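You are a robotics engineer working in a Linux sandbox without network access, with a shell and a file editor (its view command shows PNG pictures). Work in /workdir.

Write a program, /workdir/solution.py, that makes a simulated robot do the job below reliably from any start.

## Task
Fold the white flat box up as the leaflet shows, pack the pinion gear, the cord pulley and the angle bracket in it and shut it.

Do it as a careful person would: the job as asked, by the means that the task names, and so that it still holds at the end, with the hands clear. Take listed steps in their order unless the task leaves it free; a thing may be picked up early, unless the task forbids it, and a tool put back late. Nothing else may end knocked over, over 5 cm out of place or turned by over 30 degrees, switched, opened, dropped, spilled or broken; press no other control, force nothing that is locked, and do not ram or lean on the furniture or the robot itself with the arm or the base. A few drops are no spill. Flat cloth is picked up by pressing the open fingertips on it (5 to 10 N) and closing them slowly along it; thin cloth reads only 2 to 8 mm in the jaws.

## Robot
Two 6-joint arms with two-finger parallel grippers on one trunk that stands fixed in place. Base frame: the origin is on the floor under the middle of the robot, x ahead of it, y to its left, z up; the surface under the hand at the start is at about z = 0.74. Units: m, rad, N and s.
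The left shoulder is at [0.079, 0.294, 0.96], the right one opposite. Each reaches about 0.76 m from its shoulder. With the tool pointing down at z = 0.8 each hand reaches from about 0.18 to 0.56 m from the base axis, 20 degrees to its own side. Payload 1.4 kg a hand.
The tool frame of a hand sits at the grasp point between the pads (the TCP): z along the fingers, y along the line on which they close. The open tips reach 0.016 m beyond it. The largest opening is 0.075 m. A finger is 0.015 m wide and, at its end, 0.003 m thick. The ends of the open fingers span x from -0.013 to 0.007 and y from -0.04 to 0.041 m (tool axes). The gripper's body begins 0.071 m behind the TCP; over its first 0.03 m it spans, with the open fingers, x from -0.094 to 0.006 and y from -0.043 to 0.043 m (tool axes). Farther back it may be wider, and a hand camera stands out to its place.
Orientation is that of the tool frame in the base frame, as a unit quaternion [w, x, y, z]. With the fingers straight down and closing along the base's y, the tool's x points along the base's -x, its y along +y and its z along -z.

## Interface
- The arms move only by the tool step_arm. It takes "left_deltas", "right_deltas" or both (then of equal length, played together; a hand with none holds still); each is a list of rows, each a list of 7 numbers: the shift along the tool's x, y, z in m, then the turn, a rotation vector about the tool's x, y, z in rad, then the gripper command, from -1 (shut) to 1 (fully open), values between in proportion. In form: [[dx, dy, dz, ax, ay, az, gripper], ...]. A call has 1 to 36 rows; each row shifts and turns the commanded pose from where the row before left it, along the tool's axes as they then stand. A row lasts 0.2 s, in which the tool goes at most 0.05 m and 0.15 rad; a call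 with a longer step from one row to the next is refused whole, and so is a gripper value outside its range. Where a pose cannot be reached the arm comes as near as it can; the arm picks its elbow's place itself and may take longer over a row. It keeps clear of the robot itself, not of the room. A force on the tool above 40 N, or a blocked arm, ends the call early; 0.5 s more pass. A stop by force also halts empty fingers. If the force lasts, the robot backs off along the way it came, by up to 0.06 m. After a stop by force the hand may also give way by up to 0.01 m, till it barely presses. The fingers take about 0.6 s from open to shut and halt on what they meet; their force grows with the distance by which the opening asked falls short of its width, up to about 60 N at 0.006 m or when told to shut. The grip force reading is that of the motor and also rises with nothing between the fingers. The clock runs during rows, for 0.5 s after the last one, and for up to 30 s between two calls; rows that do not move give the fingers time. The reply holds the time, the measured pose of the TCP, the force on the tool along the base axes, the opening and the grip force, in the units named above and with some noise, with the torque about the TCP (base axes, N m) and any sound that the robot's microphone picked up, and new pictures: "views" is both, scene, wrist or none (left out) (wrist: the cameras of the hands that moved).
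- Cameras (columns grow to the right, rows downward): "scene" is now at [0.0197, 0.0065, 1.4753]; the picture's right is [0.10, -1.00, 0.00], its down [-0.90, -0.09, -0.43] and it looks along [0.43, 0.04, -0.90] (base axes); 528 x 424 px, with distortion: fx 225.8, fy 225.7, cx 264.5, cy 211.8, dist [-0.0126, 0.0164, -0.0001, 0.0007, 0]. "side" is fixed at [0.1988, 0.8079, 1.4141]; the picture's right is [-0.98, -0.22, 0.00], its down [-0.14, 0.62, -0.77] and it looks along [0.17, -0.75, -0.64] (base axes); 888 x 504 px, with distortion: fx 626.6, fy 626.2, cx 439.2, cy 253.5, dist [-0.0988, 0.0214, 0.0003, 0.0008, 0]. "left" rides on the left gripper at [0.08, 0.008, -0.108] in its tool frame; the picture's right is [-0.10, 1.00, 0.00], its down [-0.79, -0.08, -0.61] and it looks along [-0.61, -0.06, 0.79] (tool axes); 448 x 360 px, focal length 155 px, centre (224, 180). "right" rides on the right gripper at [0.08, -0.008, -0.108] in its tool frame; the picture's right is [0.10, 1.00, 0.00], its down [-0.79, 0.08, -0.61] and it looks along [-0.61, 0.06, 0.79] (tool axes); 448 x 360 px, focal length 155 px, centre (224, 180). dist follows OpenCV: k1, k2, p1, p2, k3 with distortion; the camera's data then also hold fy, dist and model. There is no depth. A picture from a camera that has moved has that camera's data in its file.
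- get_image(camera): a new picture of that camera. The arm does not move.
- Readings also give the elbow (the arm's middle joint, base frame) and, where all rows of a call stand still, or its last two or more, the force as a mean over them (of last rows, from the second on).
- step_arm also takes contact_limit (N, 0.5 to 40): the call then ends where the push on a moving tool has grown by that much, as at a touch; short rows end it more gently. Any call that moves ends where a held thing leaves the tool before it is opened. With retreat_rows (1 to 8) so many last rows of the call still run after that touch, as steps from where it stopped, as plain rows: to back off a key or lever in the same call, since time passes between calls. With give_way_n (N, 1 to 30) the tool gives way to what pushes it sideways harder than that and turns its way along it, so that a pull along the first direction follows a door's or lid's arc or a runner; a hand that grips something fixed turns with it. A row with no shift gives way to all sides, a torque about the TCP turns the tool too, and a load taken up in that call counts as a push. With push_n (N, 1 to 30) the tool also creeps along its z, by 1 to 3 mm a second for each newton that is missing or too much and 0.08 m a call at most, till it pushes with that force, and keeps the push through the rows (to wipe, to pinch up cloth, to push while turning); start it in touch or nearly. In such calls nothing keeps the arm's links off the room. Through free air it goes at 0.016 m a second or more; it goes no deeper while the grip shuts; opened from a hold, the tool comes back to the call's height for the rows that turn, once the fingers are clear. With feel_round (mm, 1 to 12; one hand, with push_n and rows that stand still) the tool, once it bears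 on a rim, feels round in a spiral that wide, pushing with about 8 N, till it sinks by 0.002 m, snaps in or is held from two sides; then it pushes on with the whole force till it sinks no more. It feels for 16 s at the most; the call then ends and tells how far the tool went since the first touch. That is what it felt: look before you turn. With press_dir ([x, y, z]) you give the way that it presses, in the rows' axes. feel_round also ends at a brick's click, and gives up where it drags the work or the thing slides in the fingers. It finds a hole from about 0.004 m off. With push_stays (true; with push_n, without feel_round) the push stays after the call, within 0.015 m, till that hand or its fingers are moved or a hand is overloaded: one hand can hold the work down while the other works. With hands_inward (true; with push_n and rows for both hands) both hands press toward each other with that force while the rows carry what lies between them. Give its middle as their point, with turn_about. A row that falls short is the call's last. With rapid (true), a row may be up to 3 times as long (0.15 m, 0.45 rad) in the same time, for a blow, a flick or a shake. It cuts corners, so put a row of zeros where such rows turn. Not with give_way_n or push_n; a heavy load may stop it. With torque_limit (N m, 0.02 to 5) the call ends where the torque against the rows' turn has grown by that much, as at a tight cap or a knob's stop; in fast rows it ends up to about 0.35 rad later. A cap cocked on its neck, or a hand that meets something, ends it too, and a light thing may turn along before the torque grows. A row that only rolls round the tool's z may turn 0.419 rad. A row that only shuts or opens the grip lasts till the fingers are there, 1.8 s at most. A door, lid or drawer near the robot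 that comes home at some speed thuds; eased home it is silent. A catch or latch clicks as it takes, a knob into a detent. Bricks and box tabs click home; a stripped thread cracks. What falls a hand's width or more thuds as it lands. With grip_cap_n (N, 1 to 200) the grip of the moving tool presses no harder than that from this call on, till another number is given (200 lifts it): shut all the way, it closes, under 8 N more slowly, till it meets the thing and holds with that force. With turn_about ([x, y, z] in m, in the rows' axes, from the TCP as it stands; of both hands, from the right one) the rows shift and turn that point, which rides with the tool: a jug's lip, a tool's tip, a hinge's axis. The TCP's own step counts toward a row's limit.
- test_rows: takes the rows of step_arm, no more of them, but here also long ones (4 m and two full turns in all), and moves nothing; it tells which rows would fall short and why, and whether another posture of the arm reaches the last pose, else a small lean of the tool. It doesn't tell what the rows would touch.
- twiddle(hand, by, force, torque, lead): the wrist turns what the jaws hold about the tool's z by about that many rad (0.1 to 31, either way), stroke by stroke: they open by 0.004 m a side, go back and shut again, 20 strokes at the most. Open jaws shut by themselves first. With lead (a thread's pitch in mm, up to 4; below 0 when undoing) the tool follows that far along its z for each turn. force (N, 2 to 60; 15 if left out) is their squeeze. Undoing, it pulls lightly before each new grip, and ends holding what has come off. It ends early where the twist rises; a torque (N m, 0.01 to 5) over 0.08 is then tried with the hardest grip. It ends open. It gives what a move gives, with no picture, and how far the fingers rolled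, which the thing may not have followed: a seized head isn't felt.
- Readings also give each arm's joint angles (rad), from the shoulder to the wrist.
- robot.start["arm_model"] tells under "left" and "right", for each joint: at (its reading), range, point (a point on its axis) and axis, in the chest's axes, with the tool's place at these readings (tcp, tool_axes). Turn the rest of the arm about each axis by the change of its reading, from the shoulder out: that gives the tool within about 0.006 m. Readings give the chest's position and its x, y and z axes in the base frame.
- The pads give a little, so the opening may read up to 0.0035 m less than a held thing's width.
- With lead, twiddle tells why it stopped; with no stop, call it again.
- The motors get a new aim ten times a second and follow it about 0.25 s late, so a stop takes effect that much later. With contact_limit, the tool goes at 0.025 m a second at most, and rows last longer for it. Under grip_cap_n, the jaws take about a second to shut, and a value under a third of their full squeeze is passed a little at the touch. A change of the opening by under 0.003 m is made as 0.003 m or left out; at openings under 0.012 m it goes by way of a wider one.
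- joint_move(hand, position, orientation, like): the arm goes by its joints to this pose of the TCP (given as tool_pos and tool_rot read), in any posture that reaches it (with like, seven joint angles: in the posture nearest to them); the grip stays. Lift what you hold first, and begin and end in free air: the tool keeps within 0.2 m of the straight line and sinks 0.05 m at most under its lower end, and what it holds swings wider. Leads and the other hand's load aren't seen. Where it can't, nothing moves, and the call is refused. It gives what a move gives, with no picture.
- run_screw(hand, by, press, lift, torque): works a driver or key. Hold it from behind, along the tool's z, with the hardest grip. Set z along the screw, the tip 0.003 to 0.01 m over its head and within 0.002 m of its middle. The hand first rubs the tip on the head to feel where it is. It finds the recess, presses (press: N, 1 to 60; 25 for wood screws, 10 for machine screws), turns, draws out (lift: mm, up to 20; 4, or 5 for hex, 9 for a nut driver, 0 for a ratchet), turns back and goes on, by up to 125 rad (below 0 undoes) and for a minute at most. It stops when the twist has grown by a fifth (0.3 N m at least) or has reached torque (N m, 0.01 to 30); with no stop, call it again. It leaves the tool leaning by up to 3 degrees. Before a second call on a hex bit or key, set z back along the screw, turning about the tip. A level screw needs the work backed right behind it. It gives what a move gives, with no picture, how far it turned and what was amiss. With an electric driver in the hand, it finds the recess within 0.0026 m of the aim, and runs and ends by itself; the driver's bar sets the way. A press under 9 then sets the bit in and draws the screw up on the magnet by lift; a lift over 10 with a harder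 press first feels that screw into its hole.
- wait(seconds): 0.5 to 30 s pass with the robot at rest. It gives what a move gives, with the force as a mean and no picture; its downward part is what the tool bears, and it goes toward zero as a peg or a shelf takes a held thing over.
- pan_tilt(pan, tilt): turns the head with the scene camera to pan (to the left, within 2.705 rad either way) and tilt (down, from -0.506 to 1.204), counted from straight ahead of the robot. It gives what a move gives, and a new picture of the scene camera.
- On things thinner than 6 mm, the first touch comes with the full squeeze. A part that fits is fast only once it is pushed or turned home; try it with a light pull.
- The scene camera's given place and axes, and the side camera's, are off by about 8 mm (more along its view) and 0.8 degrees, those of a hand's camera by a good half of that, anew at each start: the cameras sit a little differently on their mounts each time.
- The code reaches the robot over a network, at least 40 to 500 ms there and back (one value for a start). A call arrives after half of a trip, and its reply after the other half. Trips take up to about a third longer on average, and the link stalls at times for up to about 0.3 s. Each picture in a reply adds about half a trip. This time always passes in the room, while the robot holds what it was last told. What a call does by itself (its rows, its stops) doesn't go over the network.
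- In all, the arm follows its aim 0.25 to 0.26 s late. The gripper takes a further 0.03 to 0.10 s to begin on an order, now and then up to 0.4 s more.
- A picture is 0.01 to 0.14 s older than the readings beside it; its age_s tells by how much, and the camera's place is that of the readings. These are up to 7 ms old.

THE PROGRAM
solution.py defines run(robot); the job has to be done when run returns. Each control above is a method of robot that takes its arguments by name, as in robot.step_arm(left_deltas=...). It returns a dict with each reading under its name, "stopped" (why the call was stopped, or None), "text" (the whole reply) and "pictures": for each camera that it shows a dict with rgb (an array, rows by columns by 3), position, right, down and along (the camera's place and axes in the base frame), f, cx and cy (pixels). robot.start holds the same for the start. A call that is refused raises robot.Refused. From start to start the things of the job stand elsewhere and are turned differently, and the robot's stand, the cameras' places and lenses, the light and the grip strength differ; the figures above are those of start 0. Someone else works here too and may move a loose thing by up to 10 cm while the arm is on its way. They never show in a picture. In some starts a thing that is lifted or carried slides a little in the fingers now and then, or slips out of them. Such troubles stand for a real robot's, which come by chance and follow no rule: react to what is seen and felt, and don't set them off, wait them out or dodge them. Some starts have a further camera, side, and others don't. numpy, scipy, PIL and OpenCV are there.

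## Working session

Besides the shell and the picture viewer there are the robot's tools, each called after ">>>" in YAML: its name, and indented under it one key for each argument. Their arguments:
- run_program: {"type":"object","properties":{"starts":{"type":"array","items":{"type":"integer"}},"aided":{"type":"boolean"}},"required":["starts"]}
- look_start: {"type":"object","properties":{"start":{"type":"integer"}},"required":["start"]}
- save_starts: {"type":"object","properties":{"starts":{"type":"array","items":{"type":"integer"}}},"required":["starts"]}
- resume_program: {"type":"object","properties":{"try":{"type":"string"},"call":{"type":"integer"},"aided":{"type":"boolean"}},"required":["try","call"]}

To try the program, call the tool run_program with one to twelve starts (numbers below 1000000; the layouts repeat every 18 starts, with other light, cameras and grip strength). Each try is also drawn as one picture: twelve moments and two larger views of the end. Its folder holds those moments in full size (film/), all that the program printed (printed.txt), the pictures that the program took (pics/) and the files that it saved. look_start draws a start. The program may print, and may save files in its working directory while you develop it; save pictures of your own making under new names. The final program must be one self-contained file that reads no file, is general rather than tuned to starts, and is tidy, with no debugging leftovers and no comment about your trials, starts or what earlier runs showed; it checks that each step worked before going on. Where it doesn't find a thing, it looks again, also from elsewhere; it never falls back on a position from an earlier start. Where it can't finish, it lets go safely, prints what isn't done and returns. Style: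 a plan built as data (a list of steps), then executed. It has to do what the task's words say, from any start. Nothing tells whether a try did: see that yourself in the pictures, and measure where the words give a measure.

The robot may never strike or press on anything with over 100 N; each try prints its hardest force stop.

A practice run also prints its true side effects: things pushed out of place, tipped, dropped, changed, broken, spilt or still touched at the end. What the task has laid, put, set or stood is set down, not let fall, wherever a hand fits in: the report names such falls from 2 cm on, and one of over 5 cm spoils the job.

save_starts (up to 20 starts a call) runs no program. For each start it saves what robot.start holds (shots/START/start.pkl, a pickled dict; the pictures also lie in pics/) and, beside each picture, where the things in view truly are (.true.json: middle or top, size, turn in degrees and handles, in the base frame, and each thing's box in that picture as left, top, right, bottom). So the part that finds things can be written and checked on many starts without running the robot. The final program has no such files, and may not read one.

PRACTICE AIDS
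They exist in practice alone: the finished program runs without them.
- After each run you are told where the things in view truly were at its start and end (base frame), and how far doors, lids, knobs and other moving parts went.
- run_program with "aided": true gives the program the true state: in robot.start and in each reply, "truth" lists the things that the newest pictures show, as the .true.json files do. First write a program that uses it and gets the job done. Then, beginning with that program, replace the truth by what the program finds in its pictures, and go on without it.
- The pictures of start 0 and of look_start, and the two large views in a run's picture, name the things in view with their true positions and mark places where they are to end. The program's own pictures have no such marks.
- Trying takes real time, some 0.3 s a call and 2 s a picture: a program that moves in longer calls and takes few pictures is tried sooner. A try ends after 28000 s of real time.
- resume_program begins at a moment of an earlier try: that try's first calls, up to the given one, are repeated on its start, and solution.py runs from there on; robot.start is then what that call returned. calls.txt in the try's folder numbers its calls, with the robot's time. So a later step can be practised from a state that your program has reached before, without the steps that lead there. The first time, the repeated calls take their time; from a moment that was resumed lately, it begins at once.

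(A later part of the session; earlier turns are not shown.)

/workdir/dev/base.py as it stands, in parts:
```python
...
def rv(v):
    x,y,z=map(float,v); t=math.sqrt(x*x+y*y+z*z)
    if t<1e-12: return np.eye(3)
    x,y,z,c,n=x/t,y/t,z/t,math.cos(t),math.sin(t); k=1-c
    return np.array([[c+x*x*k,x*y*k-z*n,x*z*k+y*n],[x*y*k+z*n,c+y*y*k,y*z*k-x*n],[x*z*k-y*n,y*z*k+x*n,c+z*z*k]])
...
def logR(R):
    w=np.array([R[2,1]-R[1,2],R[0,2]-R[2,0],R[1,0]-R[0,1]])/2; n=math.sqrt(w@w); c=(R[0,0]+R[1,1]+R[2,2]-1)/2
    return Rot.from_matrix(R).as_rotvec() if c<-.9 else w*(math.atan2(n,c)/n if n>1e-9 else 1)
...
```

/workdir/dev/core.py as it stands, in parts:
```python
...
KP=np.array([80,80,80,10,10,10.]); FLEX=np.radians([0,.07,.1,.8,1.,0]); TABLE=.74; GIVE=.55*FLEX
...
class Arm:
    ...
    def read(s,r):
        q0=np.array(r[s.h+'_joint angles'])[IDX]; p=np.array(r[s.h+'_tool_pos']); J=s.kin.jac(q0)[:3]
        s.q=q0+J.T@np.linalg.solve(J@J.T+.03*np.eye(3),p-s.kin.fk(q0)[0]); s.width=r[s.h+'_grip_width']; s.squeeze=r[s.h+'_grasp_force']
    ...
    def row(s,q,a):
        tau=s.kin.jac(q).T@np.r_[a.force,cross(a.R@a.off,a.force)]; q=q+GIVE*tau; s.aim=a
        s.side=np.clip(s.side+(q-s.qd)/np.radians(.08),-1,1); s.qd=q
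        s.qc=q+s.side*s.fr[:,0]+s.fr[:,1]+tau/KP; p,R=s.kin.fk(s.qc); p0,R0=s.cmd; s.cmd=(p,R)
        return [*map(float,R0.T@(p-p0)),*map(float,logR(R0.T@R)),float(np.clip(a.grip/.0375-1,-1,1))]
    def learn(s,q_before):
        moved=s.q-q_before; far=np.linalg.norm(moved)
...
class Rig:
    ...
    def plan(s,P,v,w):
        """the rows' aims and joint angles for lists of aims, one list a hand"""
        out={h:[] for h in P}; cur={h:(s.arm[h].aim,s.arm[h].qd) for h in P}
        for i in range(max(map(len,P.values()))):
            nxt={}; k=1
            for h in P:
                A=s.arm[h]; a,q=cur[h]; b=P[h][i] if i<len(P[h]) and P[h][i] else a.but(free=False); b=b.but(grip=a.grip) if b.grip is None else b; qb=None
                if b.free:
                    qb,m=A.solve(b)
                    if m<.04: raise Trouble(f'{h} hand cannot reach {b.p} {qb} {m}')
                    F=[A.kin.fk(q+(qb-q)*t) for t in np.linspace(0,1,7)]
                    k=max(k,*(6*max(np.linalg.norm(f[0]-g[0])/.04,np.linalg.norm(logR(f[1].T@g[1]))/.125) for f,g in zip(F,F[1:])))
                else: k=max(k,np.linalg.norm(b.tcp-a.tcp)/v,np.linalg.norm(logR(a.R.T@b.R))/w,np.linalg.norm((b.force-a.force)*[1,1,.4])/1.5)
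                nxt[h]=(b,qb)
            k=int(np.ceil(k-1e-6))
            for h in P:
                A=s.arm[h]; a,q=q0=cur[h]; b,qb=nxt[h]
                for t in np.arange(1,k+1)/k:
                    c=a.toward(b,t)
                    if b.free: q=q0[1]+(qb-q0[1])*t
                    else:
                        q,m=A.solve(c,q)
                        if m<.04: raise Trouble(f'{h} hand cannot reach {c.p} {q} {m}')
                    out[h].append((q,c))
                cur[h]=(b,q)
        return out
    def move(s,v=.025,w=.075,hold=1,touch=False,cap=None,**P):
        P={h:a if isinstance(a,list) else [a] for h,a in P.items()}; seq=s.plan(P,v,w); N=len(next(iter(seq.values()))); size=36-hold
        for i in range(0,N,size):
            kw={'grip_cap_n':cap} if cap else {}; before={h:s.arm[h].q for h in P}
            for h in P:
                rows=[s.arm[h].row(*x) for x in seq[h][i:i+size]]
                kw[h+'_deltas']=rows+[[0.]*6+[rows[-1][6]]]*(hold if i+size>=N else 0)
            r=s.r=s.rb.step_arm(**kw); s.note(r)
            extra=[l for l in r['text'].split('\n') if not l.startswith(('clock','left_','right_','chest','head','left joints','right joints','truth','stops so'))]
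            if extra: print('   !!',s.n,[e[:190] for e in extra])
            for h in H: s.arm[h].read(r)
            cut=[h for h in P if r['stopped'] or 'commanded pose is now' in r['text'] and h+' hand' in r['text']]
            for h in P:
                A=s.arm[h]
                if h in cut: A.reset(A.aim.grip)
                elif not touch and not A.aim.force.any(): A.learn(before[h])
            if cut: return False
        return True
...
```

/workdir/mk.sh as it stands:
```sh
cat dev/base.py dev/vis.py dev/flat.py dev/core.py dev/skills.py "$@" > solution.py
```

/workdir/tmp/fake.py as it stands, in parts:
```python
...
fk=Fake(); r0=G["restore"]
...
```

```bash
cd /workdir && cat dev/skills.py tmp/e1.py tmp/fake.py
```

```text
sin=lambda d:np.sin(np.radians(d)); cos=lambda d:np.cos(np.radians(d))
AHEAD=Rz(-90)
class Job(Rig):
    def sync(s):
        t=s.T['white flat box']; s.box=np.array([*t['centre'][:2],t['yaw']])
    def frame(s,box=None):
        x,y,yaw=s.box if box is None else box; return np.array([x,y,TABLE]),Rz(yaw)
    def at(s,h,p,R,finger=0,grip=None,force=(0,0,0),span=None,off=None,box=None,**k):
        """aim given in the box frame (mm) for the right hand, mirrored for the left; finger: 0 between the tips, 1 or -1 the tip on the tool's +y or -y side"""
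        O,B=s.frame(box); M=np.diag([SIGN[h],1,1.]); m=np.diag([1,SIGN[h],1.])
        off=TIP+[0,finger*(grip if span is None else span)/2 if finger else 0,0] if off is None else np.array(off)
        return Aim(O+B@M@np.array(p)*1e-3,B@M@R@m,m@off,grip,B@M@np.array(force,float),**k)
    def where(s,h,off=None):
        O,B=s.frame(); return np.round(1e3*B.T@(s.arm[h].point(off)-O)*[SIGN[h],1,1],1)
    def home(s,h): return Aim([.3,-.29*SIGN[h],.93],AHEAD@hand(),free=True)
    def rise(s,h,z=.075):
        a=s.arm[h].aim; return a.moved(UP*max(0,TABLE+z-a.p[2]),force=(0,0,0),free=False)
    def over(s,h,a,z=.075):
        return [s.rise(h,z),a.moved(UP*max(0,TABLE+z-a.p[2]),force=(0,0,0),free=True),a.but(force=(0,0,0))]
    def away(s,*hs): s.move(v=.03,**{h:[s.rise(h),s.home(h)] for h in hs})
    def rep(s,tag,hs,*names):
        t=s.T['white flat box']; hs=[hs] if isinstance(hs,str) else hs
        print(f'{s.n:3d} {tag}',*[f"{h[0]}{s.where(h)} F{np.round(s.frame()[1].T@s.arm[h].force()*[SIGN[h],1,1],1)} w{s.arm[h].width*1e3:.1f} g{s.arm[h].squeeze:.0f}" for h in hs],
              *[f"{n}={s.T[n]['now']:.0f}{'' if s.T[n]['at']==s.n else '?'}" for n in names if n in s.T],f"box{np.round(np.array(t['centre'])*1e3).astype(int)} {t['yaw']:.0f} t{t['tilt']}")
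    def snap(s,cam,tag,hs,*names):
        s.pic(cam,cam[0] if cam!='scene' else 'c'); s.rep(tag,hs,*names)
    def calib_all(s):
        for h in H:
            obs=[]
            for p,R in (((20,30,113),hand(30)),((75,30,76),hand(0,35)),((50,0,75),hand(80,0,-20)),((30,40,64),hand(20,0,5)),((60,20,74),hand(10,15,-10))):
                s.move(hold=2,**{h:s.at(h,p,R,grip=OPEN,free=True,box=(.34,0,-90)),OTHER[h]:s.home(OTHER[h])}); c=s.pic(h,'cal'+h[0]); f=fit_cam(c,s.box)
                if f and f['n']>60: obs.append((c,f)); cost=calibrate(s.arm[h],obs)
            print(h,len(obs),round(cost,1),np.degrees(s.arm[h].x[:6]))
    def follow(s,hs,tol=.003,n=3,most=7):
        for i in range(n):
            e={h:(s.arm[h].aim.p-s.arm[h].point())*[1,1,0] for h in hs}
            if max(map(np.linalg.norm,e.values()))<tol: break
            P={}
            for h in hs:
                a=s.arm[h].aim; f=a.force+170*e[h]; f[:2]*=min(1,most/np.linalg.norm(f[:2])); P[h]=a.but(force=f,free=False)
            s.move(touch=True,**P)
    def drag(s,goal):
        goal=np.array(goal,float); spot=lambda h,box,z=3,**k:s.at(h,(105,0,z),Rz((-90-box[2])*SIGN[h])@hand(0,20),grip=0,box=box,**k)
        s.move(**{h:s.over(h,spot(h,s.box,12)) for h in H}); s.move(touch=True,**{h:spot(h,s.box,force=(0,0,-7)) for h in H})
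        way={}
        for h in H:
            s.arm[h].touched(.003); A=[spot(h,s.box+(goal-s.box)*t,force=(0,0,-4)) for t in np.linspace(0,1,5)]; d=A[-1].p-A[0].p; d/=np.linalg.norm(d)+.003
            way[h]=[a.but(force=a.force+2.2*d) for a in A]
        s.move(v=.014,touch=True,**way); s.rep('drag',H); s.follow(H); s.rep('drag',H)
        s.move(touch=True,hold=0,**{h:[s.arm[h].aim.but(force=(0,0,-3)),s.rise(h),s.home(h)] for h in H})
    def bite(s,h,u,a0,w):
        n=h+' side'; at=lambda lean,grip,span,N,z=3:s.at(h,(u,-30,z),hand(0,lean),FI,grip,(0,0,-N),span)
        g0=(86.5+37.5*cos(a0)-u)*1e-3; g=min(OPEN,g0+.011); lean=np.degrees(.003/g0)+.7 if a0<5 else 0
        s.move(touch=True,**{h:s.over(h,at(lean,g,g,0,9),.04)+[at(lean,g,g,20)]}); s.arm[h].touched(.003); s.rep('press',h)
        s.move(touch=True,cap=18,hold=3,**{h:at(lean,0,g0,20)})
        s.move(touch=True,w=w,hold=0,**{h:at(-33,0,g0-.006,20)}); s.rep('lifted',h,n); g=min(OPEN,g0+.008)
        s.move(touch=True,cap=200,w=.12,**{h:[at(-33,g,g,8),at(-15,g,g,0,35)]}); s.snap(h,'rest',h,n); s.sync()
    def lift_side(s,h):
        for i in range(4):
            a=s.T[h+' side']['now']
            if a<5: s.bite(h,74,0,.12)
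            elif a<24: s.bite(h,55,a,.055)
    def wall(s,h,a,grip=0,N=3,box=None,v=-15,r=21): return s.at(h,(86.5+r*cos(a),v,1.5+r*sin(a)),hand(0,90-a),0,grip,(0,0,-N),box=box)
    def stand_side(s,h):
        n=h+' side'; a0=s.T[n]['now']; lean=max(15,min(40,70-a0)); edge=lambda a:np.array([86.5+37.5*cos(a)+1.5*sin(a),-15,1.5+37.5*sin(a)-1.5*cos(a)])
        depth=min(20,(edge(a0)[2]-4)/cos(lean)); back=depth*np.array([sin(lean),0,cos(lean)]); g=.034; R=hand(0,lean); tip=edge(a0)-back
        s.move(**{h:[s.at(h,tip+[14,0,35],R,-FI,g,free=True),s.at(h,tip+[12,0,1],R,-FI,g)]}); s.rep('under',h,n)
        gap=lambda a:.003+depth*1e-3*np.tan(np.radians(90-lean-a)); grasp=lambda a,g,N=0:s.at(h,edge(a)-back,R,-FI,g,(0,0,-N),gap(a))
        s.move(v=.007,touch=True,hold=2,**{h:[s.at(h,tip+[-1,0,0],R,-FI,g),grasp(a0,gap(a0)+.002)]+[grasp(a,gap(a)-.004,2) for a in np.linspace(a0,90-lean,3)[1:]]}); s.rep('shut',h,n)
        box=np.array(PLACE); r=37.5-depth
        s.move(touch=True,w=.12,**{h:[s.wall(h,a,box=s.box+(box-s.box)*t,r=r) for a,t in ((75,.3),(95,.7),(114,1),(72,1))]+[s.wall(h,72,.04,0,box,r=r)]}); s.rep('rest',h,n); s.sync()
        o=OTHER[h]; s.move(v=.03,**{h:[s.rise(h,.06),s.home(h)]})
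        s.move(**{o:s.over(o,s.wall(h,90,.05,0,r=20).moved(s.frame()[1]@[.008*SIGN[h],0,0]),.06)}); s.snap(o,'far',o,n)
        s.move(touch=True,w=.12,**{o:[s.wall(h,90,0,2),None]+[s.wall(h,a,box=box) for a in (110,130,147)]}); s.rep('over',o,n)
        s.move(touch=True,w=.13,**{o:[s.wall(h,a,box=box) for a in (120,92)]+[s.wall(h,92,.04,0,box),s.wall(h,92,.04,0,box,r=65)]}); s.snap(o,'stood',o,n,h+' front ear'); s.sync()
    def press(s,h,p,N,R=None,push=(0,0)):
        return s.at(h,(*p,3),hand(20,25) if R is None else R,grip=0,force=(*push,-N))
    def ear(s,h,end):
        n=f"{h} {'back' if end>0 else 'front'} ear"
        def at(a,F=0,z=20,gap=0,r=27):
            e=np.array([-sin(a),end*cos(a),0]); t=np.array([-cos(a),-end*sin(a),0]); back=8+4*cos(a)**2*(a<90)+gap
            return s.at(h,np.array([87.5,59.5*end,z])+r*e-back*t,hand(90,0,-24+18*max(0,a-60)/85),grip=0,force=F*t)
        s.move(**{h:s.over(h,at(-8,gap=6),.06)})
        s.move(touch=True,v=.008,**{h:[at(a,min(2,.5+a/15)) for a in (0,20,40,60,80,100,120,142)]}); s.rep('ear',h,n,h+' side'); print('      lag',np.round(1e3*s.frame()[1].T@(s.arm[h].aim.p-s.arm[h].point()),1))
        s.move(touch=True,v=.012,**{h:[at(110,.5),at(85,0,gap=3),at(85,0,60,gap=3)]}); s.snap(h,'ear',h,n,h+' side')
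    def ears(s,h):
        o=OTHER[h]; s.move(touch=True,**{o:s.over(o,s.press(o,(48,0),0).moved(.008*UP))+[s.press(o,(48,0),11)],h:[s.rise(h),s.at(h,(110,-60,75),hand(90,0,-24),grip=0,free=True)]}); s.sync()
        s.ear(h,-1); s.ear(h,1); s.away(*H); s.sync()
FI=1 if (hand()@[0,1,0])[0]<0 else -1
PLACE=(.345,0,-90)
def run(robot):
    s=Job(robot); s.note(robot.start); s.n=0; s.sync(); s.calib_all(); s.mark('cal')
    s.drag(PLACE); s.snap('scene','dragged',()); s.sync(); s.mark('placed')
    for h in ('right','left'):
        s.lift_side(h)
        if s.T[h+' side']['now']<20: return
        s.stand_side(h); s.mark(h)
    s.away('right'); s.snap('scene','sides',(),'left side','right side'); s.mark('sides')
    for h in ('right','left'): s.ears(h)
    s.snap('scene','ears',(),'left side','right side'); s.mark('ears')
# kinematic stand-in for the robot: checks reach and catches typos before a real try
import sys,json,glob,pickle,numpy as np,os
src=open('/workdir/solution.py').read(); G={'__name__':'sol'}; exec(src,G)
s=int(sys.argv[1]) if len(sys.argv)>1 else 7
class Fake:
    class Refused(Exception): pass
    def __init__(f):
        f.start=pickle.load(open(f'/workdir/shots/{s}/start.pkl','rb')); f.start['truth']=[t for p in glob.glob(f'/workdir/shots/{s}/pics/*.true.json') for t in json.load(open(p))['things']]
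        f.kin={h:G['Kin'](f.start['arm_model'][h]) for h in G['H']}; f.q={h:f.kin[h].at for h in f.kin}; f.c={h:f.kin[h].fk(f.q[h]) for h in f.kin}; f.t=0
    def step_arm(f,**k):
        r=dict(f.start,text='',stopped=None,truth=None); f.t+=.7+.2*max(len(k.get(h+'_deltas',[])) for h in f.kin)
        for h in f.kin:
            for row in k.get(h+'_deltas',[]):
                assert np.linalg.norm(row[:3])<=.05 and np.linalg.norm(row[3:6])<=.15,row
                p,R=f.c[h]; f.c[h]=(p+R@row[:3],R@G['rv'](row[3:6])); f.q[h]=f.kin[h].ik(*f.c[h],f.q[h],lim=False)[0]
            r[h+'_joint angles']=np.insert(f.q[h],2,0); r[h+'_tool_pos']=f.kin[h].fk(f.q[h])[0]
        return r
    def wait(f,seconds): return f.step_arm(left_deltas=[])
    def get_image(f,camera): return dict(f.start,truth=None,pictures={camera:f.start['pictures']['scene']})
os.makedirs('/workdir/tmp/fk',exist_ok=True); os.chdir('/workdir/tmp/fk')
G['fit_cam']=lambda *a:dict(n=99); G['calibrate']=lambda *a:0; G['Arm'].learn=G['Arm'].touched=lambda *a:None; G['Rig'].settle=lambda *a,**k:None; G['print']=lambda *a,**k:None
J=G['Job']; d0=J.drag
def drag(j,goal): d0(j,goal); j.T['white flat box'].update(centre=[*goal[:2],.741],yaw=goal[2])
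J.drag=drag; l0=J.lift_side
def lift(j,h): l0(j,h); j.T.setdefault(h+' side',dict(at=0))['now']=30
J.lift_side=lift
fk=Fake(); r0=G["restore"]
def rs(rb,*a):
    b=r0(rb,*a)
    for h in G["H"]: fk.q[h]=b.arm[h].qc; fk.c[h]=b.arm[h].cmd
    return b
G["restore"]=rs
G["run"](fk); print('fake ok',round(fk.t),'s')
```

```bash
cd /workdir && python3 - <<'E'
import re
s=open('dev/core.py').read()
s=s.replace("else: k=max(k,np.linalg.norm(b.tcp-a.tcp)/v,np.linalg.norm(logR(a.R.T@b.R))/w,np.linalg.norm((b.force-a.force)*[1,1,.4])/1.5)",
"""else:
                    d,f=np.linalg.norm(b.tcp-a.tcp),np.linalg.norm((b.force-a.force)*[1,1,.4]); t=np.linalg.norm(logR(a.R.T@b.R))
                    k=max(k,d/v,t/w,f/1.5,(d+.007*f)/.036,(t+.025*f)/.125)""")
open('dev/core.py','w').write(s)
E
sh mk.sh tmp/e1.py && for i in 7 5 9; do python3 tmp/fake.py $i; done; ls runs pics tmp start0/pics | head -120
```

```text
pics:

runs:
002_start0
003_start0
004_start4
004_start9
005_start4
006_start4
007_start4
008_start4
009_start4
010_start4
011_start4
012_start4
013_start4
014_start7
015_start7
016_start7
017_start7
018_start7
019_start7

start0/pics:
000_left.json
000_left.png
000_right.json
000_right.png
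000_scene.json
000_scene.png
000_side.json
000_side.png

tmp:
a.png
b.png
cal.pkl
cal1.py
cal2.py
cal3.py
e1.py
fake.py
fk
geo.py
med.npy
reach.py
s1.png
s2.png
t.pyTraceback (most recent call last):
  File "/workdir/tmp/fake.py", line 33, in <module>
    G["run"](fk); print('fake ok',round(fk.t),'s')
    ~~~~~~~~^^^^
  File "<string>", line 365, in run
  File "<string>", line 354, in ears
  File "<string>", line 286, in away
  File "<string>", line 221, in move
  File "/workdir/tmp/fake.py", line 14, in step_arm
    assert np.linalg.norm(row[:3])<=.05 and np.linalg.norm(row[3:6])<=.15,row
           ^^^^^^^^^^^^^^^^^^^^^^^^^^^^^^^^^^^^^^^^^^^^^^^^^^^^^^^^^^^^^^
AssertionError: [-0.014273382047226462, -0.026435016183774033, -0.044530494220819165, 0.060020619598166465, -0.04075004755020342, 0.011290592637680192, -1.0]
Traceback (most recent call last):
  File "/workdir/tmp/fake.py", line 33, in <module>
    G["run"](fk); print('fake ok',round(fk.t),'s')
    ~~~~~~~~^^^^
  File "<string>", line 365, in run
  File "<string>", line 354, in ears
  File "<string>", line 286, in away
  File "<string>", line 221, in move
  File "/workdir/tmp/fake.py", line 14, in step_arm
    assert np.linalg.norm(row[:3])<=.05 and np.linalg.norm(row[3:6])<=.15,row
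           ^^^^^^^^^^^^^^^^^^^^^^^^^^^^^^^^^^^^^^^^^^^^^^^^^^^^^^^^^^^^^^
AssertionError: [-0.014268949300451469, -0.02643317517517089, -0.044534148315813885, 0.06001586056233554, -0.040717251667692606, 0.011276951966772805, -1.0]
Traceback (most recent call last):
  File "/workdir/tmp/fake.py", line 33, in <module>
    G["run"](fk); print('fake ok',round(fk.t),'s')
    ~~~~~~~~^^^^
  File "<string>", line 365, in run
  File "<string>", line 354, in ears
  File "<string>", line 286, in away
  File "<string>", line 221, in move
  File "/workdir/tmp/fake.py", line 14, in step_arm
    assert np.linalg.norm(row[:3])<=.05 and np.linalg.norm(row[3:6])<=.15,row
           ^^^^^^^^^^^^^^^^^^^^^^^^^^^^^^^^^^^^^^^^^^^^^^^^^^^^^^^^^^^^^^
AssertionError: [-0.01427109483872846, -0.026432600419174973, -0.04452916323303768, 0.06002128861865965, -0.04074188696937024, 0.011299845132225206, -1.0]
```

```bash
cd /workdir && python3 - <<'E'
s=open('dev/core.py').read()
s=s.replace("""        s.qc=q+s.side*s.fr[:,0]+s.fr[:,1]+tau/KP; p,R=s.kin.fk(s.qc); p0,R0=s.cmd; s.cmd=(p,R)
        return [*map(float,R0.T@(p-p0)),*map(float,logR(R0.T@R)),float(np.clip(a.grip/.0375-1,-1,1))]""",
"""        s.qc=q+s.side*s.fr[:,0]+s.fr[:,1]+tau/KP; p,R=s.kin.fk(s.qc); p0,R0=s.cmd
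        d,t=R0.T@(p-p0),logR(R0.T@R); cut=min(1,.049/(np.linalg.norm(d)+1e-9),.147/(np.linalg.norm(t)+1e-9)); s.cmd=(p0+R0@d*cut,R0@rv(t*cut))
        return [*map(float,d*cut),*map(float,t*cut),float(np.clip(a.grip/.0375-1,-1,1))]""")
s=s.replace("""                rows=[s.arm[h].row(*x) for x in seq[h][i:i+size]]
                kw[h+'_deltas']=rows+[[0.]*6+[rows[-1][6]]]*(hold if i+size>=N else 0)""",
"""                kw[h+'_deltas']=[s.arm[h].row(*x) for x in seq[h][i:i+size]+seq[h][-1:]*(hold if i+size>=N else 0)]""")
s=s.replace("k=max(k,d/v,t/w,f/1.5,(d+.007*f)/.036,(t+.025*f)/.125)","k=max(k,d/v,t/w,f/1.5,(d+.005*f)/.04,(t+.02*f)/.135)")
open('dev/core.py','w').write(s)
E
sh mk.sh tmp/e1.py && for i in 7 5 9; do python3 tmp/fake.py $i; done
```

```text
fake ok 218 s
fake ok 217 s
fake ok 218 s
```

>>> run_program:
  starts: [7,5,9]
  aided: true

```text
start 7: the program ran to its end; ended at 206 s after 94 calls; force stops 0; side effects: none; picture: runs/020_start7/film.png
truly, at the start (base frame, m): white flat box middle [0.405, -0.035, 0.741], turned -72.0 degrees; pinion gear middle [0.261, 0.198, 0.751], turned 120.0 degrees; white flat box inside top [0.406, -0.035, 0.743], turned -72.0 degrees; cord pulley middle [0.422, -0.251, 0.75], turned -30.0 degrees; angle bracket middle [0.298, -0.209, 0.751], turned -119.0 degrees; white flat box left front ear middle [0.294, 0.039, 0.741], turned to 0.0 degrees (shut 90.0, open 0.0); white flat box right front ear middle [0.359, -0.161, 0.741], turned to 0.0 degrees (shut 90.0, open 0.0); white flat box left side middle [0.372, 0.065, 0.741], turned to 0.0 degrees (shut 90.0, open 0.0); white flat box right side middle [0.437, -0.135, 0.741], turned to 0.0 degrees (shut 90.0, open 0.0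); white flat box inner wall middle [0.286, -0.074, 0.741], turned to 0.0 degrees (shut 90.0, open 0.0); white flat box wall top middle [0.307, -0.067, 0.741], turned to -0.0 degrees (shut 90.0, open 0.0); white flat box front wall middle [0.327, -0.061, 0.741], turned to -0.0 degrees (shut 90.0, open 0.0); white flat box left back ear middle [0.449, 0.089, 0.741], turned to 0.0 degrees (shut 90.0, open 0.0); white flat box right back ear middle [0.514, -0.11, 0.741], turned to 0.0 degrees (shut 90.0, open 0.0); white flat box back wall middle [0.482, -0.01, 0.741], turned to -0.0 degrees (shut 90.0, open 0.0); white flat box left lid wing middle [0.527, 0.105, 0.741], turned to 0.0 degrees (shut 90.0, open 0.0)
truly, at the end (base frame, m): white flat box middle [0.362, -0.058, 0.742], turned -82.0 degrees; pinion gear middle [0.261, 0.198, 0.751], turned 120.0 degrees; white flat box inside top [0.364, -0.058, 0.743], turned -82.0 degrees; cord pulley middle [0.422, -0.251, 0.75], turned -30.0 degrees; angle bracket middle [0.3, -0.207, 0.751], turned -119.0 degrees; white flat box right front ear middle [0.294, -0.16, 0.76], turned to 7.0 degrees (shut 90.0, open 0.0); white flat box right side middle [0.375, -0.151, 0.759], turned to 67.8 degrees (shut 90.0, open 0.0); white flat box right back ear middle [0.436, -0.123, 0.766], turned to 76.7 degrees (shut 90.0, open 0.0); white flat box wall top middle [0.26, -0.073, 0.742], turned to 0.1 degrees (shut 90.0, open 0.0); white flat box front wall middle [0.281, -0.07, 0.742], turned to 0.0 degrees (shut 90.0, open 0.0); white flat box inner wall middle [0.239, -0.076, 0.742], turned to 0.5 degrees (shut 90.0, open 0.0); white flat box left side middle [0.348, 0.042, 0.752], turned to 34.2 degrees (shut 90.0, open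 0.0); white flat box left front ear middle [0.267, 0.031, 0.751], turned to -1.4 degrees (shut 90.0, open 0.0); white flat box left back ear middle [0.428, 0.054, 0.751], turned to -1.4 degrees (shut 90.0, open 0.0); white flat box back wall middle [0.442, -0.047, 0.742], turned to 0.0 degrees (shut 90.0, open 0.0); white flat box right lid wing middle [0.533, -0.131, 0.742], turned to 0.0 degrees (shut 90.0, open 0.0)
truly, parts that move: white flat box left front ear turns from 90 (shut) to 0 (open) degrees: 0 at the start, -2.7 to 1.1 on the way, -1.4 at the end; white flat box right front ear turns from 90 (shut) to 0 (open) degrees: 0 at the start, -7.5 to 19 on the way, 7 at the end; white flat box left side turns from 90 (shut) to 0 (open) degrees: 0 at the start, 0 to 66.7 on the way, 34.2 at the end; white flat box right side turns from 90 (shut) to 0 (open) degrees: 0 at the start, 0 to 141.6 on the way, 67.8 at the end; white flat box inner wall turns from 90 (shut) to 0 (open) degrees: 0 at the start, 0 to 0.5 on the way, 0.5 at the end; white flat box wall top turns from 90 (shut) to 0 (open) degrees: -0 at the start, -0 to 0.1 on the way, 0.1 at the end; white flat box front wall turns from 90 (shut) to 0 (open) degrees: -0 at the start, -0 to 0.5 on the way, 0 at the end; white flat box left back ear turns from 90 (shut) to 0 (open) degrees: 0 at the start, -3.1 to 0.5 on the way, -1.4 at the end
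ox[351   1 742] -90 t0
   dz 0.3
 53 press l[ 57.  -31.2   3. ] F[ -0.    0.4 -20.7] w75.0 g0 box[351   1 741] -90 t0
 55 lifted l[ 48.5 -31.1  -4.1] F[  0.4   0.4 -19.1] w33.7 g0 left side=11 box[351   3 741] -90 t0
 57 rest l[ 54.4 -29.9  34.1] F[-0.2  0.4  2.4] w75.0 g0 left side=11 box[351   3 742] -90 t0
   dz 0.2
 58 press l[ 57.6 -31.6   3. ] F[ -0.    0.3 -21.1] w75.0 g0 box[351   3 741] -90 t0
 60 lifted l[ 58.1 -33.   -1. ] F[ -0.4   0.2 -18.9] w44.5 g4 left side=67 box[352   3 741] -90 t0
 62 rest l[ 54.6 -29.4  35.1] F[-0.3  0.3  1.4] w75.0 g0 left side=31 box[353  -3 742] -89 t0
 63 under l[119.1 -15.3   2.7] F[-0.8  0.  -0. ] w34.2 g0 left side=28 box[354  -6 742] -88 t0
 64 shut l[ 98.6 -14.2  16.7] F[-2.3 -0.3 -5.6] w4.4 g9 left side=40 box[355 -13 742] -88 t0
 65 rest l[ 96.4 -18.9  20.2] F[-0.6  0.1  0.1] w39.8 g0 left side=46 box[355 -13 742] -88 t0
 68 far r[-94.5 -14.9  24.3] F[-0.2 -0.4 -3.3] w49.1 g0 left side=46 box[355 -13 742] -88 t0
   !! 69 ['stopped in row 8 (right hand): the held thing left the tool; the commanded pose is now the measured one']
 69 over r[-81.3 -24.9  10.7] F[-0.5 -0.2 -1. ] w0.0 g39 left side=31 box[361 -57 742] -82 t0
 71 stood r[-93.7 -21.5  64.4] F[-0.1 -0.2  2. ] w39.9 g0 left side=34 left front ear=1 box[363 -59 742] -82 t0
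MARK left call 71 clock 145.2
 73 sides left side=34 right side=73 box[363 -59 742] -82 t0
MARK sides call 73 clock 149.1
 76 ear r[ 95.1 -85.5  24.9] F[-1.4  5.  -5.2] w0.0 g40 right front ear=19 right side=97 box[363 -59 741] -82 t0
      lag [-30.5  42.4  -4.9]
 78 ear r[ 64.  -72.8  57.8] F[ 0.4 -0.5  5.9] w0.0 g40 right front ear=7 right side=74 box[363 -59 741] -82 t0
 80 ear r[72.4 34.9 21.1] F[ 0.8 -0.9  0.3] w0.0 g40 right back ear=150 right side=68 box[363 -59 741] -82 t0
      lag [-7.8  8.2 -1.1]
 82 ear r[61.3 70.9 58.6] F[ 0.5 -0.2  3.9] w0.0 g40 right back ear=77 right side=68 box[363 -59 741] -82 t0
 86 ear l[ 75.9 -41.   19.7] F[ 0.8  0.9 -0. ] w0.0 g40 left front ear=-1 left side=34 box[362 -59 741] -82 t0
      lag [11.4 -2.2  0.3]
 88 ear l[ 62.7 -74.4  57.1] F[ 1.  -0.6  4.3] w0.0 g40 left front ear=-1 left side=34 box[362 -59 741] -82 t0
 90 ear l[80.8 29.7 14.3] F[-0.  -0.   1.2] w0.0 g40 left back ear=-1 left side=34 box[362 -58 741] -82 t0
      lag [16.2 13.5  5.7]
 92 ear l[63.8 70.4 53.3] F[ 0.8 -0.3  4.7] w0.0 g40 left back ear=-1 left side=34 box[362 -58 741] -82 t0
 94 ears left side=34 right side=68 box[362 -58 742] -82 t0
MARK ears call 94 clock 205.1

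start 5: the program ran to its end; ended at 178 s after 86 calls; force stops 0; side effects: none; picture: runs/020_start5/film.png
truly, at the start (base frame, m): white flat box middle [0.326, -0.022, 0.741], turned -68.0 degrees; pinion gear middle [0.318, 0.199, 0.751], turned 121.0 degrees; white flat box inside top [0.327, -0.022, 0.743], turned -68.0 degrees; cord pulley middle [0.202, -0.224, 0.75], turned 76.0 degrees; angle bracket middle [0.3, -0.235, 0.751], turned 76.0 degrees; white flat box left side middle [0.286, 0.075, 0.741], turned to 0.0 degrees (shut 90.0, open 0.0); white flat box left back ear middle [0.361, 0.105, 0.741], turned to 0.0 degrees (shut 90.0, open 0.0); white flat box right front ear middle [0.289, -0.15, 0.741], turned to 0.0 degrees (shut 90.0, open 0.0); white flat box back wall middle [0.401, 0.008, 0.741], turned to -0.0 degrees (shut 90.0, open 0.0); white flat box left front ear middle [0.21, 0.044, 0.741], turned to 0.0 degrees (shut 90.0, open 0.0); white flat box left lid wing middle [0.438, 0.126, 0.741], turned to 0.0 degrees (shut 90.0, open 0.0); white flat box right side middle [0.365, -0.12, 0.741], turned to 0.0 degrees (shut 90.0, open 0.0); white flat box lid middle [0.472, 0.037, 0.741], turned to -0.0 degrees (shut 90.0, open 0.0); white flat box front wall middle [0.25, -0.053, 0.741], turned to -0.0 degrees (shut 90.0, open 0.0); white flat box wall top middle [0.23, -0.061, 0.741], turned to -0.0 degrees (shut 90.0, open 0.0); white flat box right back ear middle [0.44, -0.089, 0.741], turned to 0.0 degrees (shut 90.0, open 0.0)
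truly, at the end (base frame, m): white flat box middle [0.339, 0.0, 0.742], turned -89.0 degrees; pinion gear middle [0.318, 0.199, 0.751], turned 121.0 degrees; white flat box inside top [0.341, 0.0, 0.743], turned -89.0 degrees; cord pulley middle [0.202, -0.224, 0.75], turned 76.0 degrees; angle bracket middle [0.3, -0.235, 0.751], turned 76.0 degrees; white flat box right side middle [0.34, -0.092, 0.759], turned to 73.5 degrees (shut 90.0, open 0.0); white flat box right front ear middle [0.259, -0.089, 0.76], turned to 8.9 degrees (shut 90.0, open 0.0); white flat box left side middle [0.338, 0.092, 0.759], turned to 73.4 degrees (shut 90.0, open 0.0); white flat box left front ear middle [0.258, 0.082, 0.762], turned to 23.2 degrees (shut 90.0, open 0.0); white flat box right back ear middle [0.421, -0.089, 0.76], turned to 5.7 degrees (shut 90.0, open 0.0); white flat box left back ear middle [0.413, 0.078, 0.763], turned to 45.1 degrees (shut 90.0, open 0.0); white flat box right lid wing middle [0.5, -0.094, 0.742], turned to 0.2 degrees (shut 90.0, open 0.0); white flat box left lid wing middle [0.498, 0.097, 0.742], turned to 0.0 degrees (shut 90.0, open 0.0); white flat box front wall middle [0.258, -0.001, 0.742], turned to 0.0 degrees (shut 90.0, open 0.0); white flat box wall top middle [0.236, -0.001, 0.742], turned to 0.1 degrees (shut 90.0, open 0.0); white flat box inner wall middle [0.215, -0.001, 0.742], turned to 0.0 degrees (shut 90.0, open 0.0)
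truly, parts that move: white flat box left side turns from 90 (shut) to 0 (open) degrees: 0 at the start, 0 to 141.4 on the way, 73.4 at the end; white flat box left back ear turns from 90 (shut) to 0 (open) degrees: 0 at the start, -7.3 to 91.7 on the way, 45.1 at the end; white flat box right front ear turns from 90 (shut) to 0 (open) degrees: 0 at the start, -7.8 to 22.4 on the way, 8.9 at the end; white flat box back wall turns from 90 (shut) to 0 (open) degrees: -0 at the start, -0.3 to 0.1 on the way, 0 at the end; white flat box left front ear turns from 90 (shut) to 0 (open) degrees: 0 at the start, -7.3 to 45.8 on the way, 23.2 at the end; white flat box left lid wing turns from 90 (shut) to 0 (open) degrees: 0 at the start, 0 to 0 on the way, 0 at the end; white flat box right side turns from 90 (shut) to 0 (open) degrees: 0 at the start, 0 to 141.7 on the way, 73.5 at the end; white flat box lid turns from 90 (shut) to 0 (open) degrees: -0 at the start, -0.1 to 0.5 on the way, 0.1 at the end
 stood l[-93.6 -17.7  65.3] F[ 0.3 -0.2  0.7] w40.0 g0 right side=74 right front ear=-1 box[352  -4 742] -90 t0
MARK right call 44 clock 79.8
   dz 0.2
 45 press l[ 78.  -30.7   3. ] F[ -0.1   0.1 -21.4] w60.5 g0 box[352  -4 741] -90 t0
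 47 lifted l[ 80.7 -32.1   3.7] F[ -1.6   0.6 -18. ] w37.1 g4 left side=43 box[353  -4 741] -90 t0
 49 rest l[ 73.1 -29.4  35. ] F[-0.1  0.1  0.6] w58.0 g0 left side=18 box[353  -6 742] -89 t0
   dz -0.5
 50 press l[ 59.1 -33.2   3. ] F[  0.   0. -22.] w74.5 g0 box[353  -6 741] -89 t0
 52 lifted l[ 61.  -32.   -1.2] F[ -1.1   0.4 -18.1] w38.9 g4 left side=60 box[356 -14 741] -88 t0
 54 rest l[ 55.2 -28.9  35.9] F[-0.3  0.1  0.7] w74.9 g0 left side=34 box[356 -18 742] -88 t0
 55 under l[119.9 -17.    4.3] F[-0.7 -0.2 -0.4] w34.2 g0 left side=34 box[356 -18 742] -88 t0
 56 shut l[ 96.  -13.2  16.4] F[-1.  -0.4 -4.6] w3.6 g7 left side=48 box[357 -26 741] -88 t0
 57 rest l[110.2 -19.5  19.7] F[-0.3 -0.1 -0.2] w39.6 g0 left side=48 box[350 -14 742] -91 t0
 60 far r[-95.4 -15.3  21.9] F[-0.1 -0.1 -2.3] w49.0 g0 left side=48 box[350 -14 742] -91 t0
 61 over r[-84.3 -13.   17.7] F[-0.4 -0.4 -2.5] w2.5 g54 left side=141 box[353   1 741] -90 t0
 63 stood r[-97.1 -22.4  60.4] F[0.4 0.1 2.1] w40.0 g0 left side=73 left front ear=-1 box[352   1 742] -90 t0
MARK left call 63 clock 121.6
 65 sides left side=73 right side=73 box[352   1 742] -90 t0
MARK sides call 65 clock 125.3
 68 ear r[ 86.4 -83.4  25.6] F[ 0.3  6.7 -6.1] w0.0 g42 right front ear=22 right side=96 box[353   1 741] -90 t0
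      lag [-21.9  40.3  -5.6]
 70 ear r[ 61.3 -69.3  59.9] F[ 0.7 -1.1  4. ] w0.0 g42 right front ear=9 right side=74 box[353   1 741] -90 t0
 72 ear r[85.4 72.1 28.6] F[-2.5 -5.7  1. ] w0.0 g41 right back ear=18 right side=98 box[347   3 742] -92 t0
      lag [-20.9 -29.   -8.6]
 74 ear r[63.4 76.3 58.5] F[ 0.2 -1.   3.2] w0.0 g42 right back ear=6 right side=74 box[347   3 741] -92 t0
 78 ear l[ 83.7 -81.2  26.5] F[ 0.7  6.2 -5.9] w0.0 g41 left front ear=46 left side=93 box[347   3 741] -93 t0
      lag [19.1 38.  -6.5]
 80 ear l[ 62.  -70.2  62. ] F[ 0.1 -0.4  1.9] w0.0 g42 left front ear=23 left side=73 box[347   3 741] -93 t0
 82 ear l[72.6 52.  26.8] F[ 0.  -2.3 -2.6] w0.0 g41 left back ear=92 left side=92 box[339   0 741] -89 t0
      lag [ 8.1 -8.9 -6.8]
 84 ear l[61.5 74.2 59.2] F[ 0.5 -0.5  3.6] w0.0 g42 left back ear=45 left side=73 box[339   0 741] -89 t0
 86 ears left side=73 right side=74 box[339   0 742] -89 t0
MARK ears call 86 clock 177.7

start 9: the program ran to its end; ended at 192 s after 87 calls; force stops 0; side effects: none; picture: runs/020_start9/film.png
truly, at the start (base frame, m): white flat box middle [0.38, -0.029, 0.741], turned -101.0 degrees; pinion gear middle [0.405, 0.187, 0.751], turned -20.0 degrees; white flat box inside top [0.382, -0.03, 0.743], turned -101.0 degrees; cord pulley middle [0.406, -0.218, 0.75], turned -96.0 degrees; angle bracket middle [0.34, -0.349, 0.751], turned -107.0 degrees; white flat box right side middle [0.36, -0.132, 0.741], turned to 0.0 degrees (shut 90.0, open 0.0); white flat box right front ear middle [0.279, -0.116, 0.741], turned to 0.0 degrees (shut 90.0, open 0.0); white flat box inner wall middle [0.258, -0.005, 0.741], turned to 0.0 degrees (shut 90.0, open 0.0); white flat box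 wall top middle [0.279, -0.009, 0.741], turned to -0.0 degrees (shut 90.0, open 0.0); white flat box front wall middle [0.3, -0.013, 0.741], turned to -0.0 degrees (shut 90.0, open 0.0); white flat box left front ear middle [0.32, 0.09, 0.741], turned to 0.0 degrees (shut 90.0, open 0.0); white flat box right back ear middle [0.439, -0.148, 0.741], turned to 0.0 degrees (shut 90.0, open 0.0); white flat box left side middle [0.401, 0.074, 0.741], turned to 0.0 degrees (shut 90.0, open 0.0); white flat box right lid wing middle [0.518, -0.154, 0.741], turned to 0.0 degrees (shut 90.0, open 0.0); white flat box back wall middle [0.46, -0.045, 0.741], turned to -0.0 degrees (shut 90.0, open 0.0); white flat box left back ear middle [0.479, 0.058, 0.741], turned to 0.0 degrees (shut 90.0, open 0.0)
truly, at the end (base frame, m): white flat box middle [0.335, 0.005, 0.742], turned -87.0 degrees; pinion gear middle [0.405, 0.187, 0.751], turned -20.0 degrees; white flat box inside top [0.337, 0.005, 0.743], turned -87.0 degrees; cord pulley middle [0.406, -0.218, 0.75], turned -96.0 degrees; angle bracket middle [0.34, -0.349, 0.751], turned -107.0 degrees; white flat box left side middle [0.331, 0.101, 0.757], turned to 57.7 degrees (shut 90.0, open 0.0); white flat box left front ear middle [0.249, 0.097, 0.757], turned to -1.0 degrees (shut 90.0, open 0.0); white flat box right side middle [0.339, -0.087, 0.759], turned to 73.6 degrees (shut 90.0, open 0.0); white flat box right front ear middle [0.258, -0.085, 0.761], turned to 13.9 degrees (shut 90.0, open 0.0); white flat box left back ear middle [0.396, 0.086, 0.768], turned to 76.1 degrees (shut 90.0, open 0.0); white flat box right back ear middle [0.42, -0.082, 0.759], turned to 4.0 degrees (shut 90.0, open 0.0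); white flat box left lid wing middle [0.491, 0.107, 0.742], turned to 0.1 degrees (shut 90.0, open 0.0); white flat box right lid wing middle [0.499, -0.084, 0.742], turned to 0.1 degrees (shut 90.0, open 0.0); white flat box front wall middle [0.254, 0.001, 0.742], turned to 0.0 degrees (shut 90.0, open 0.0); white flat box wall top middle [0.232, 0.0, 0.742], turned to 0.1 degrees (shut 90.0, open 0.0); white flat box inner wall middle [0.211, -0.001, 0.742], turned to -0.0 degrees (shut 90.0, open 0.0)
truly, parts that move: white flat box right side turns from 90 (shut) to 0 (open) degrees: 0 at the start, 0 to 140 on the way, 73.6 at the end; white flat box right front ear turns from 90 (shut) to 0 (open) degrees: 0 at the start, -5.9 to 29.2 on the way, 13.9 at the end; white flat box inner wall turns from 90 (shut) to 0 (open) degrees: 0 at the start, 0 to 0 on the way, -0 at the end; white flat box wall top turns from 90 (shut) to 0 (open) degrees: -0 at the start, -0 to 0.3 on the way, 0.1 at the end; white flat box front wall turns from 90 (shut) to 0 (open) degrees: -0 at the start, -0 to 0.6 on the way, 0 at the end; white flat box left front ear turns from 90 (shut) to 0 (open) degrees: 0 at the start, -5.9 to 2.4 on the way, -1 at the end; white flat box right back ear turns from 90 (shut) to 0 (open) degrees: 0 at the start, -6 to 16.5 on the way, 4 at the end; white flat box left side turns from 90 (shut) to 0 (open) degrees: 0 at the start, 0 to 140 on the way, 57.7 at the end
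0
 45 stood l[-96.  -23.1  55.3] F[0.3 1.2 4.6] w40.0 g0 right side=74 right front ear=-1 box[345  -8 742] -92 t0
MARK right call 45 clock 88.1
   dz -1.0
 46 press l[ 78.7 -31.4   3. ] F[ -0.6   0.  -21.9] w60.8 g0 box[345  -8 741] -92 t0
 48 lifted l[ 80.8 -30.9   3.5] F[ -0.9   0.1 -19.6] w36.5 g0 left side=23 box[346  -8 741] -91 t0
 50 rest l[ 75.2 -32.5  29.6] F[-0.6  0.9  3.4] w57.6 g0 left side=17 box[346  -9 742] -91 t0
   dz 0.0
 51 press l[ 58.1 -32.4   3. ] F[  0.    0.  -21.4] w74.6 g0 box[346  -9 741] -91 t0
 53 lifted l[ 61.2 -30.2  -1.7] F[ -1.3   0.2 -18.1] w35.2 g2 left side=56 box[349 -22 741] -90 t0
 55 rest l[ 56.7 -32.9  28.6] F[-0.3  0.8  3.6] w74.6 g0 left side=34 box[349 -26 742] -89 t0
 56 under l[118.8 -17.3   5. ] F[-1.  -0.1 -1.1] w33.6 g0 left side=34 box[349 -26 742] -89 t0
 57 shut l[ 95.7 -14.1  13.7] F[ 1.6  0.2 -1.1] w4.5 g6 left side=44 box[348 -34 741] -90 t0
 58 rest l[118.3 -15.8  12.9] F[1.4 0.5 4.1] w40.0 g0 left side=44 box[347 -23 742] -91 t0
 61 far r[-92.  -12.7  22.3] F[-0.1 -0.2 -1.7] w48.6 g0 left side=44 box[347 -23 742] -91 t0
 62 over r[-94.6 -11.3  21.7] F[-0.7  0.1 -4. ] w2.2 g60 left side=140 box[348   8 741] -90 t0
 64 stood r[-105.3  -20.    59.2] F[0.9 0.8 5.3] w40.0 g0 left side=74 left front ear=-1 box[346   7 742] -90 t0
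MARK left call 64 clock 132.4
 66 sides left side=74 right side=73 box[346   7 742] -90 t0
MARK sides call 66 clock 136.2
 69 ear r[ 88.9 -84.6  25.1] F[ 0.   6.7 -4.1] w0.0 g46 right front ear=29 right side=95 box[347   7 741] -90 t0
      lag [-24.3  41.5  -5.1]
 71 ear r[ 64.3 -72.1  59.7] F[ 0.2 -0.7  3.6] w0.0 g46 right front ear=14 right side=74 box[347   7 741] -90 t0
 73 ear r[88.3 68.2 27.6] F[-2.6 -5.4  0. ] w0.0 g46 right back ear=16 right side=98 box[339  10 741] -92 t0
      lag [-23.7 -25.   -7.6]
 75 ear r[66.9 73.7 57.3] F[ 0.1 -0.8  4.4] w0.0 g46 right back ear=4 right side=74 box[339  10 741] -92 t0
 79 ear l[118.5 -94.1  16.8] F[-4.6  5.5  6.2] w0.0 g46 left front ear=2 left side=30 box[336   5 741] -87 t0
      lag [53.9 50.9  3.2]
 81 ear l[ 64.4 -75.5  56. ] F[1.1 0.2 7. ] w0.0 g46 left front ear=-1 left side=60 box[336   5 741] -87 t0
 83 ear l[71.3 29.4 13.7] F[ 1.5 -0.7  2.8] w0.0 g46 left back ear=148 left side=59 box[336   5 741] -87 t0
      lag [ 6.7 13.8  6.3]
 85 ear l[62.  66.2 53.1] F[0.8 0.1 4.2] w0.0 g46 left back ear=76 left side=58 box[336   5 741] -87 t0
 87 ears left side=58 right side=74 box[335   5 742] -87 t0
MARK ears call 87 clock 191.7
```

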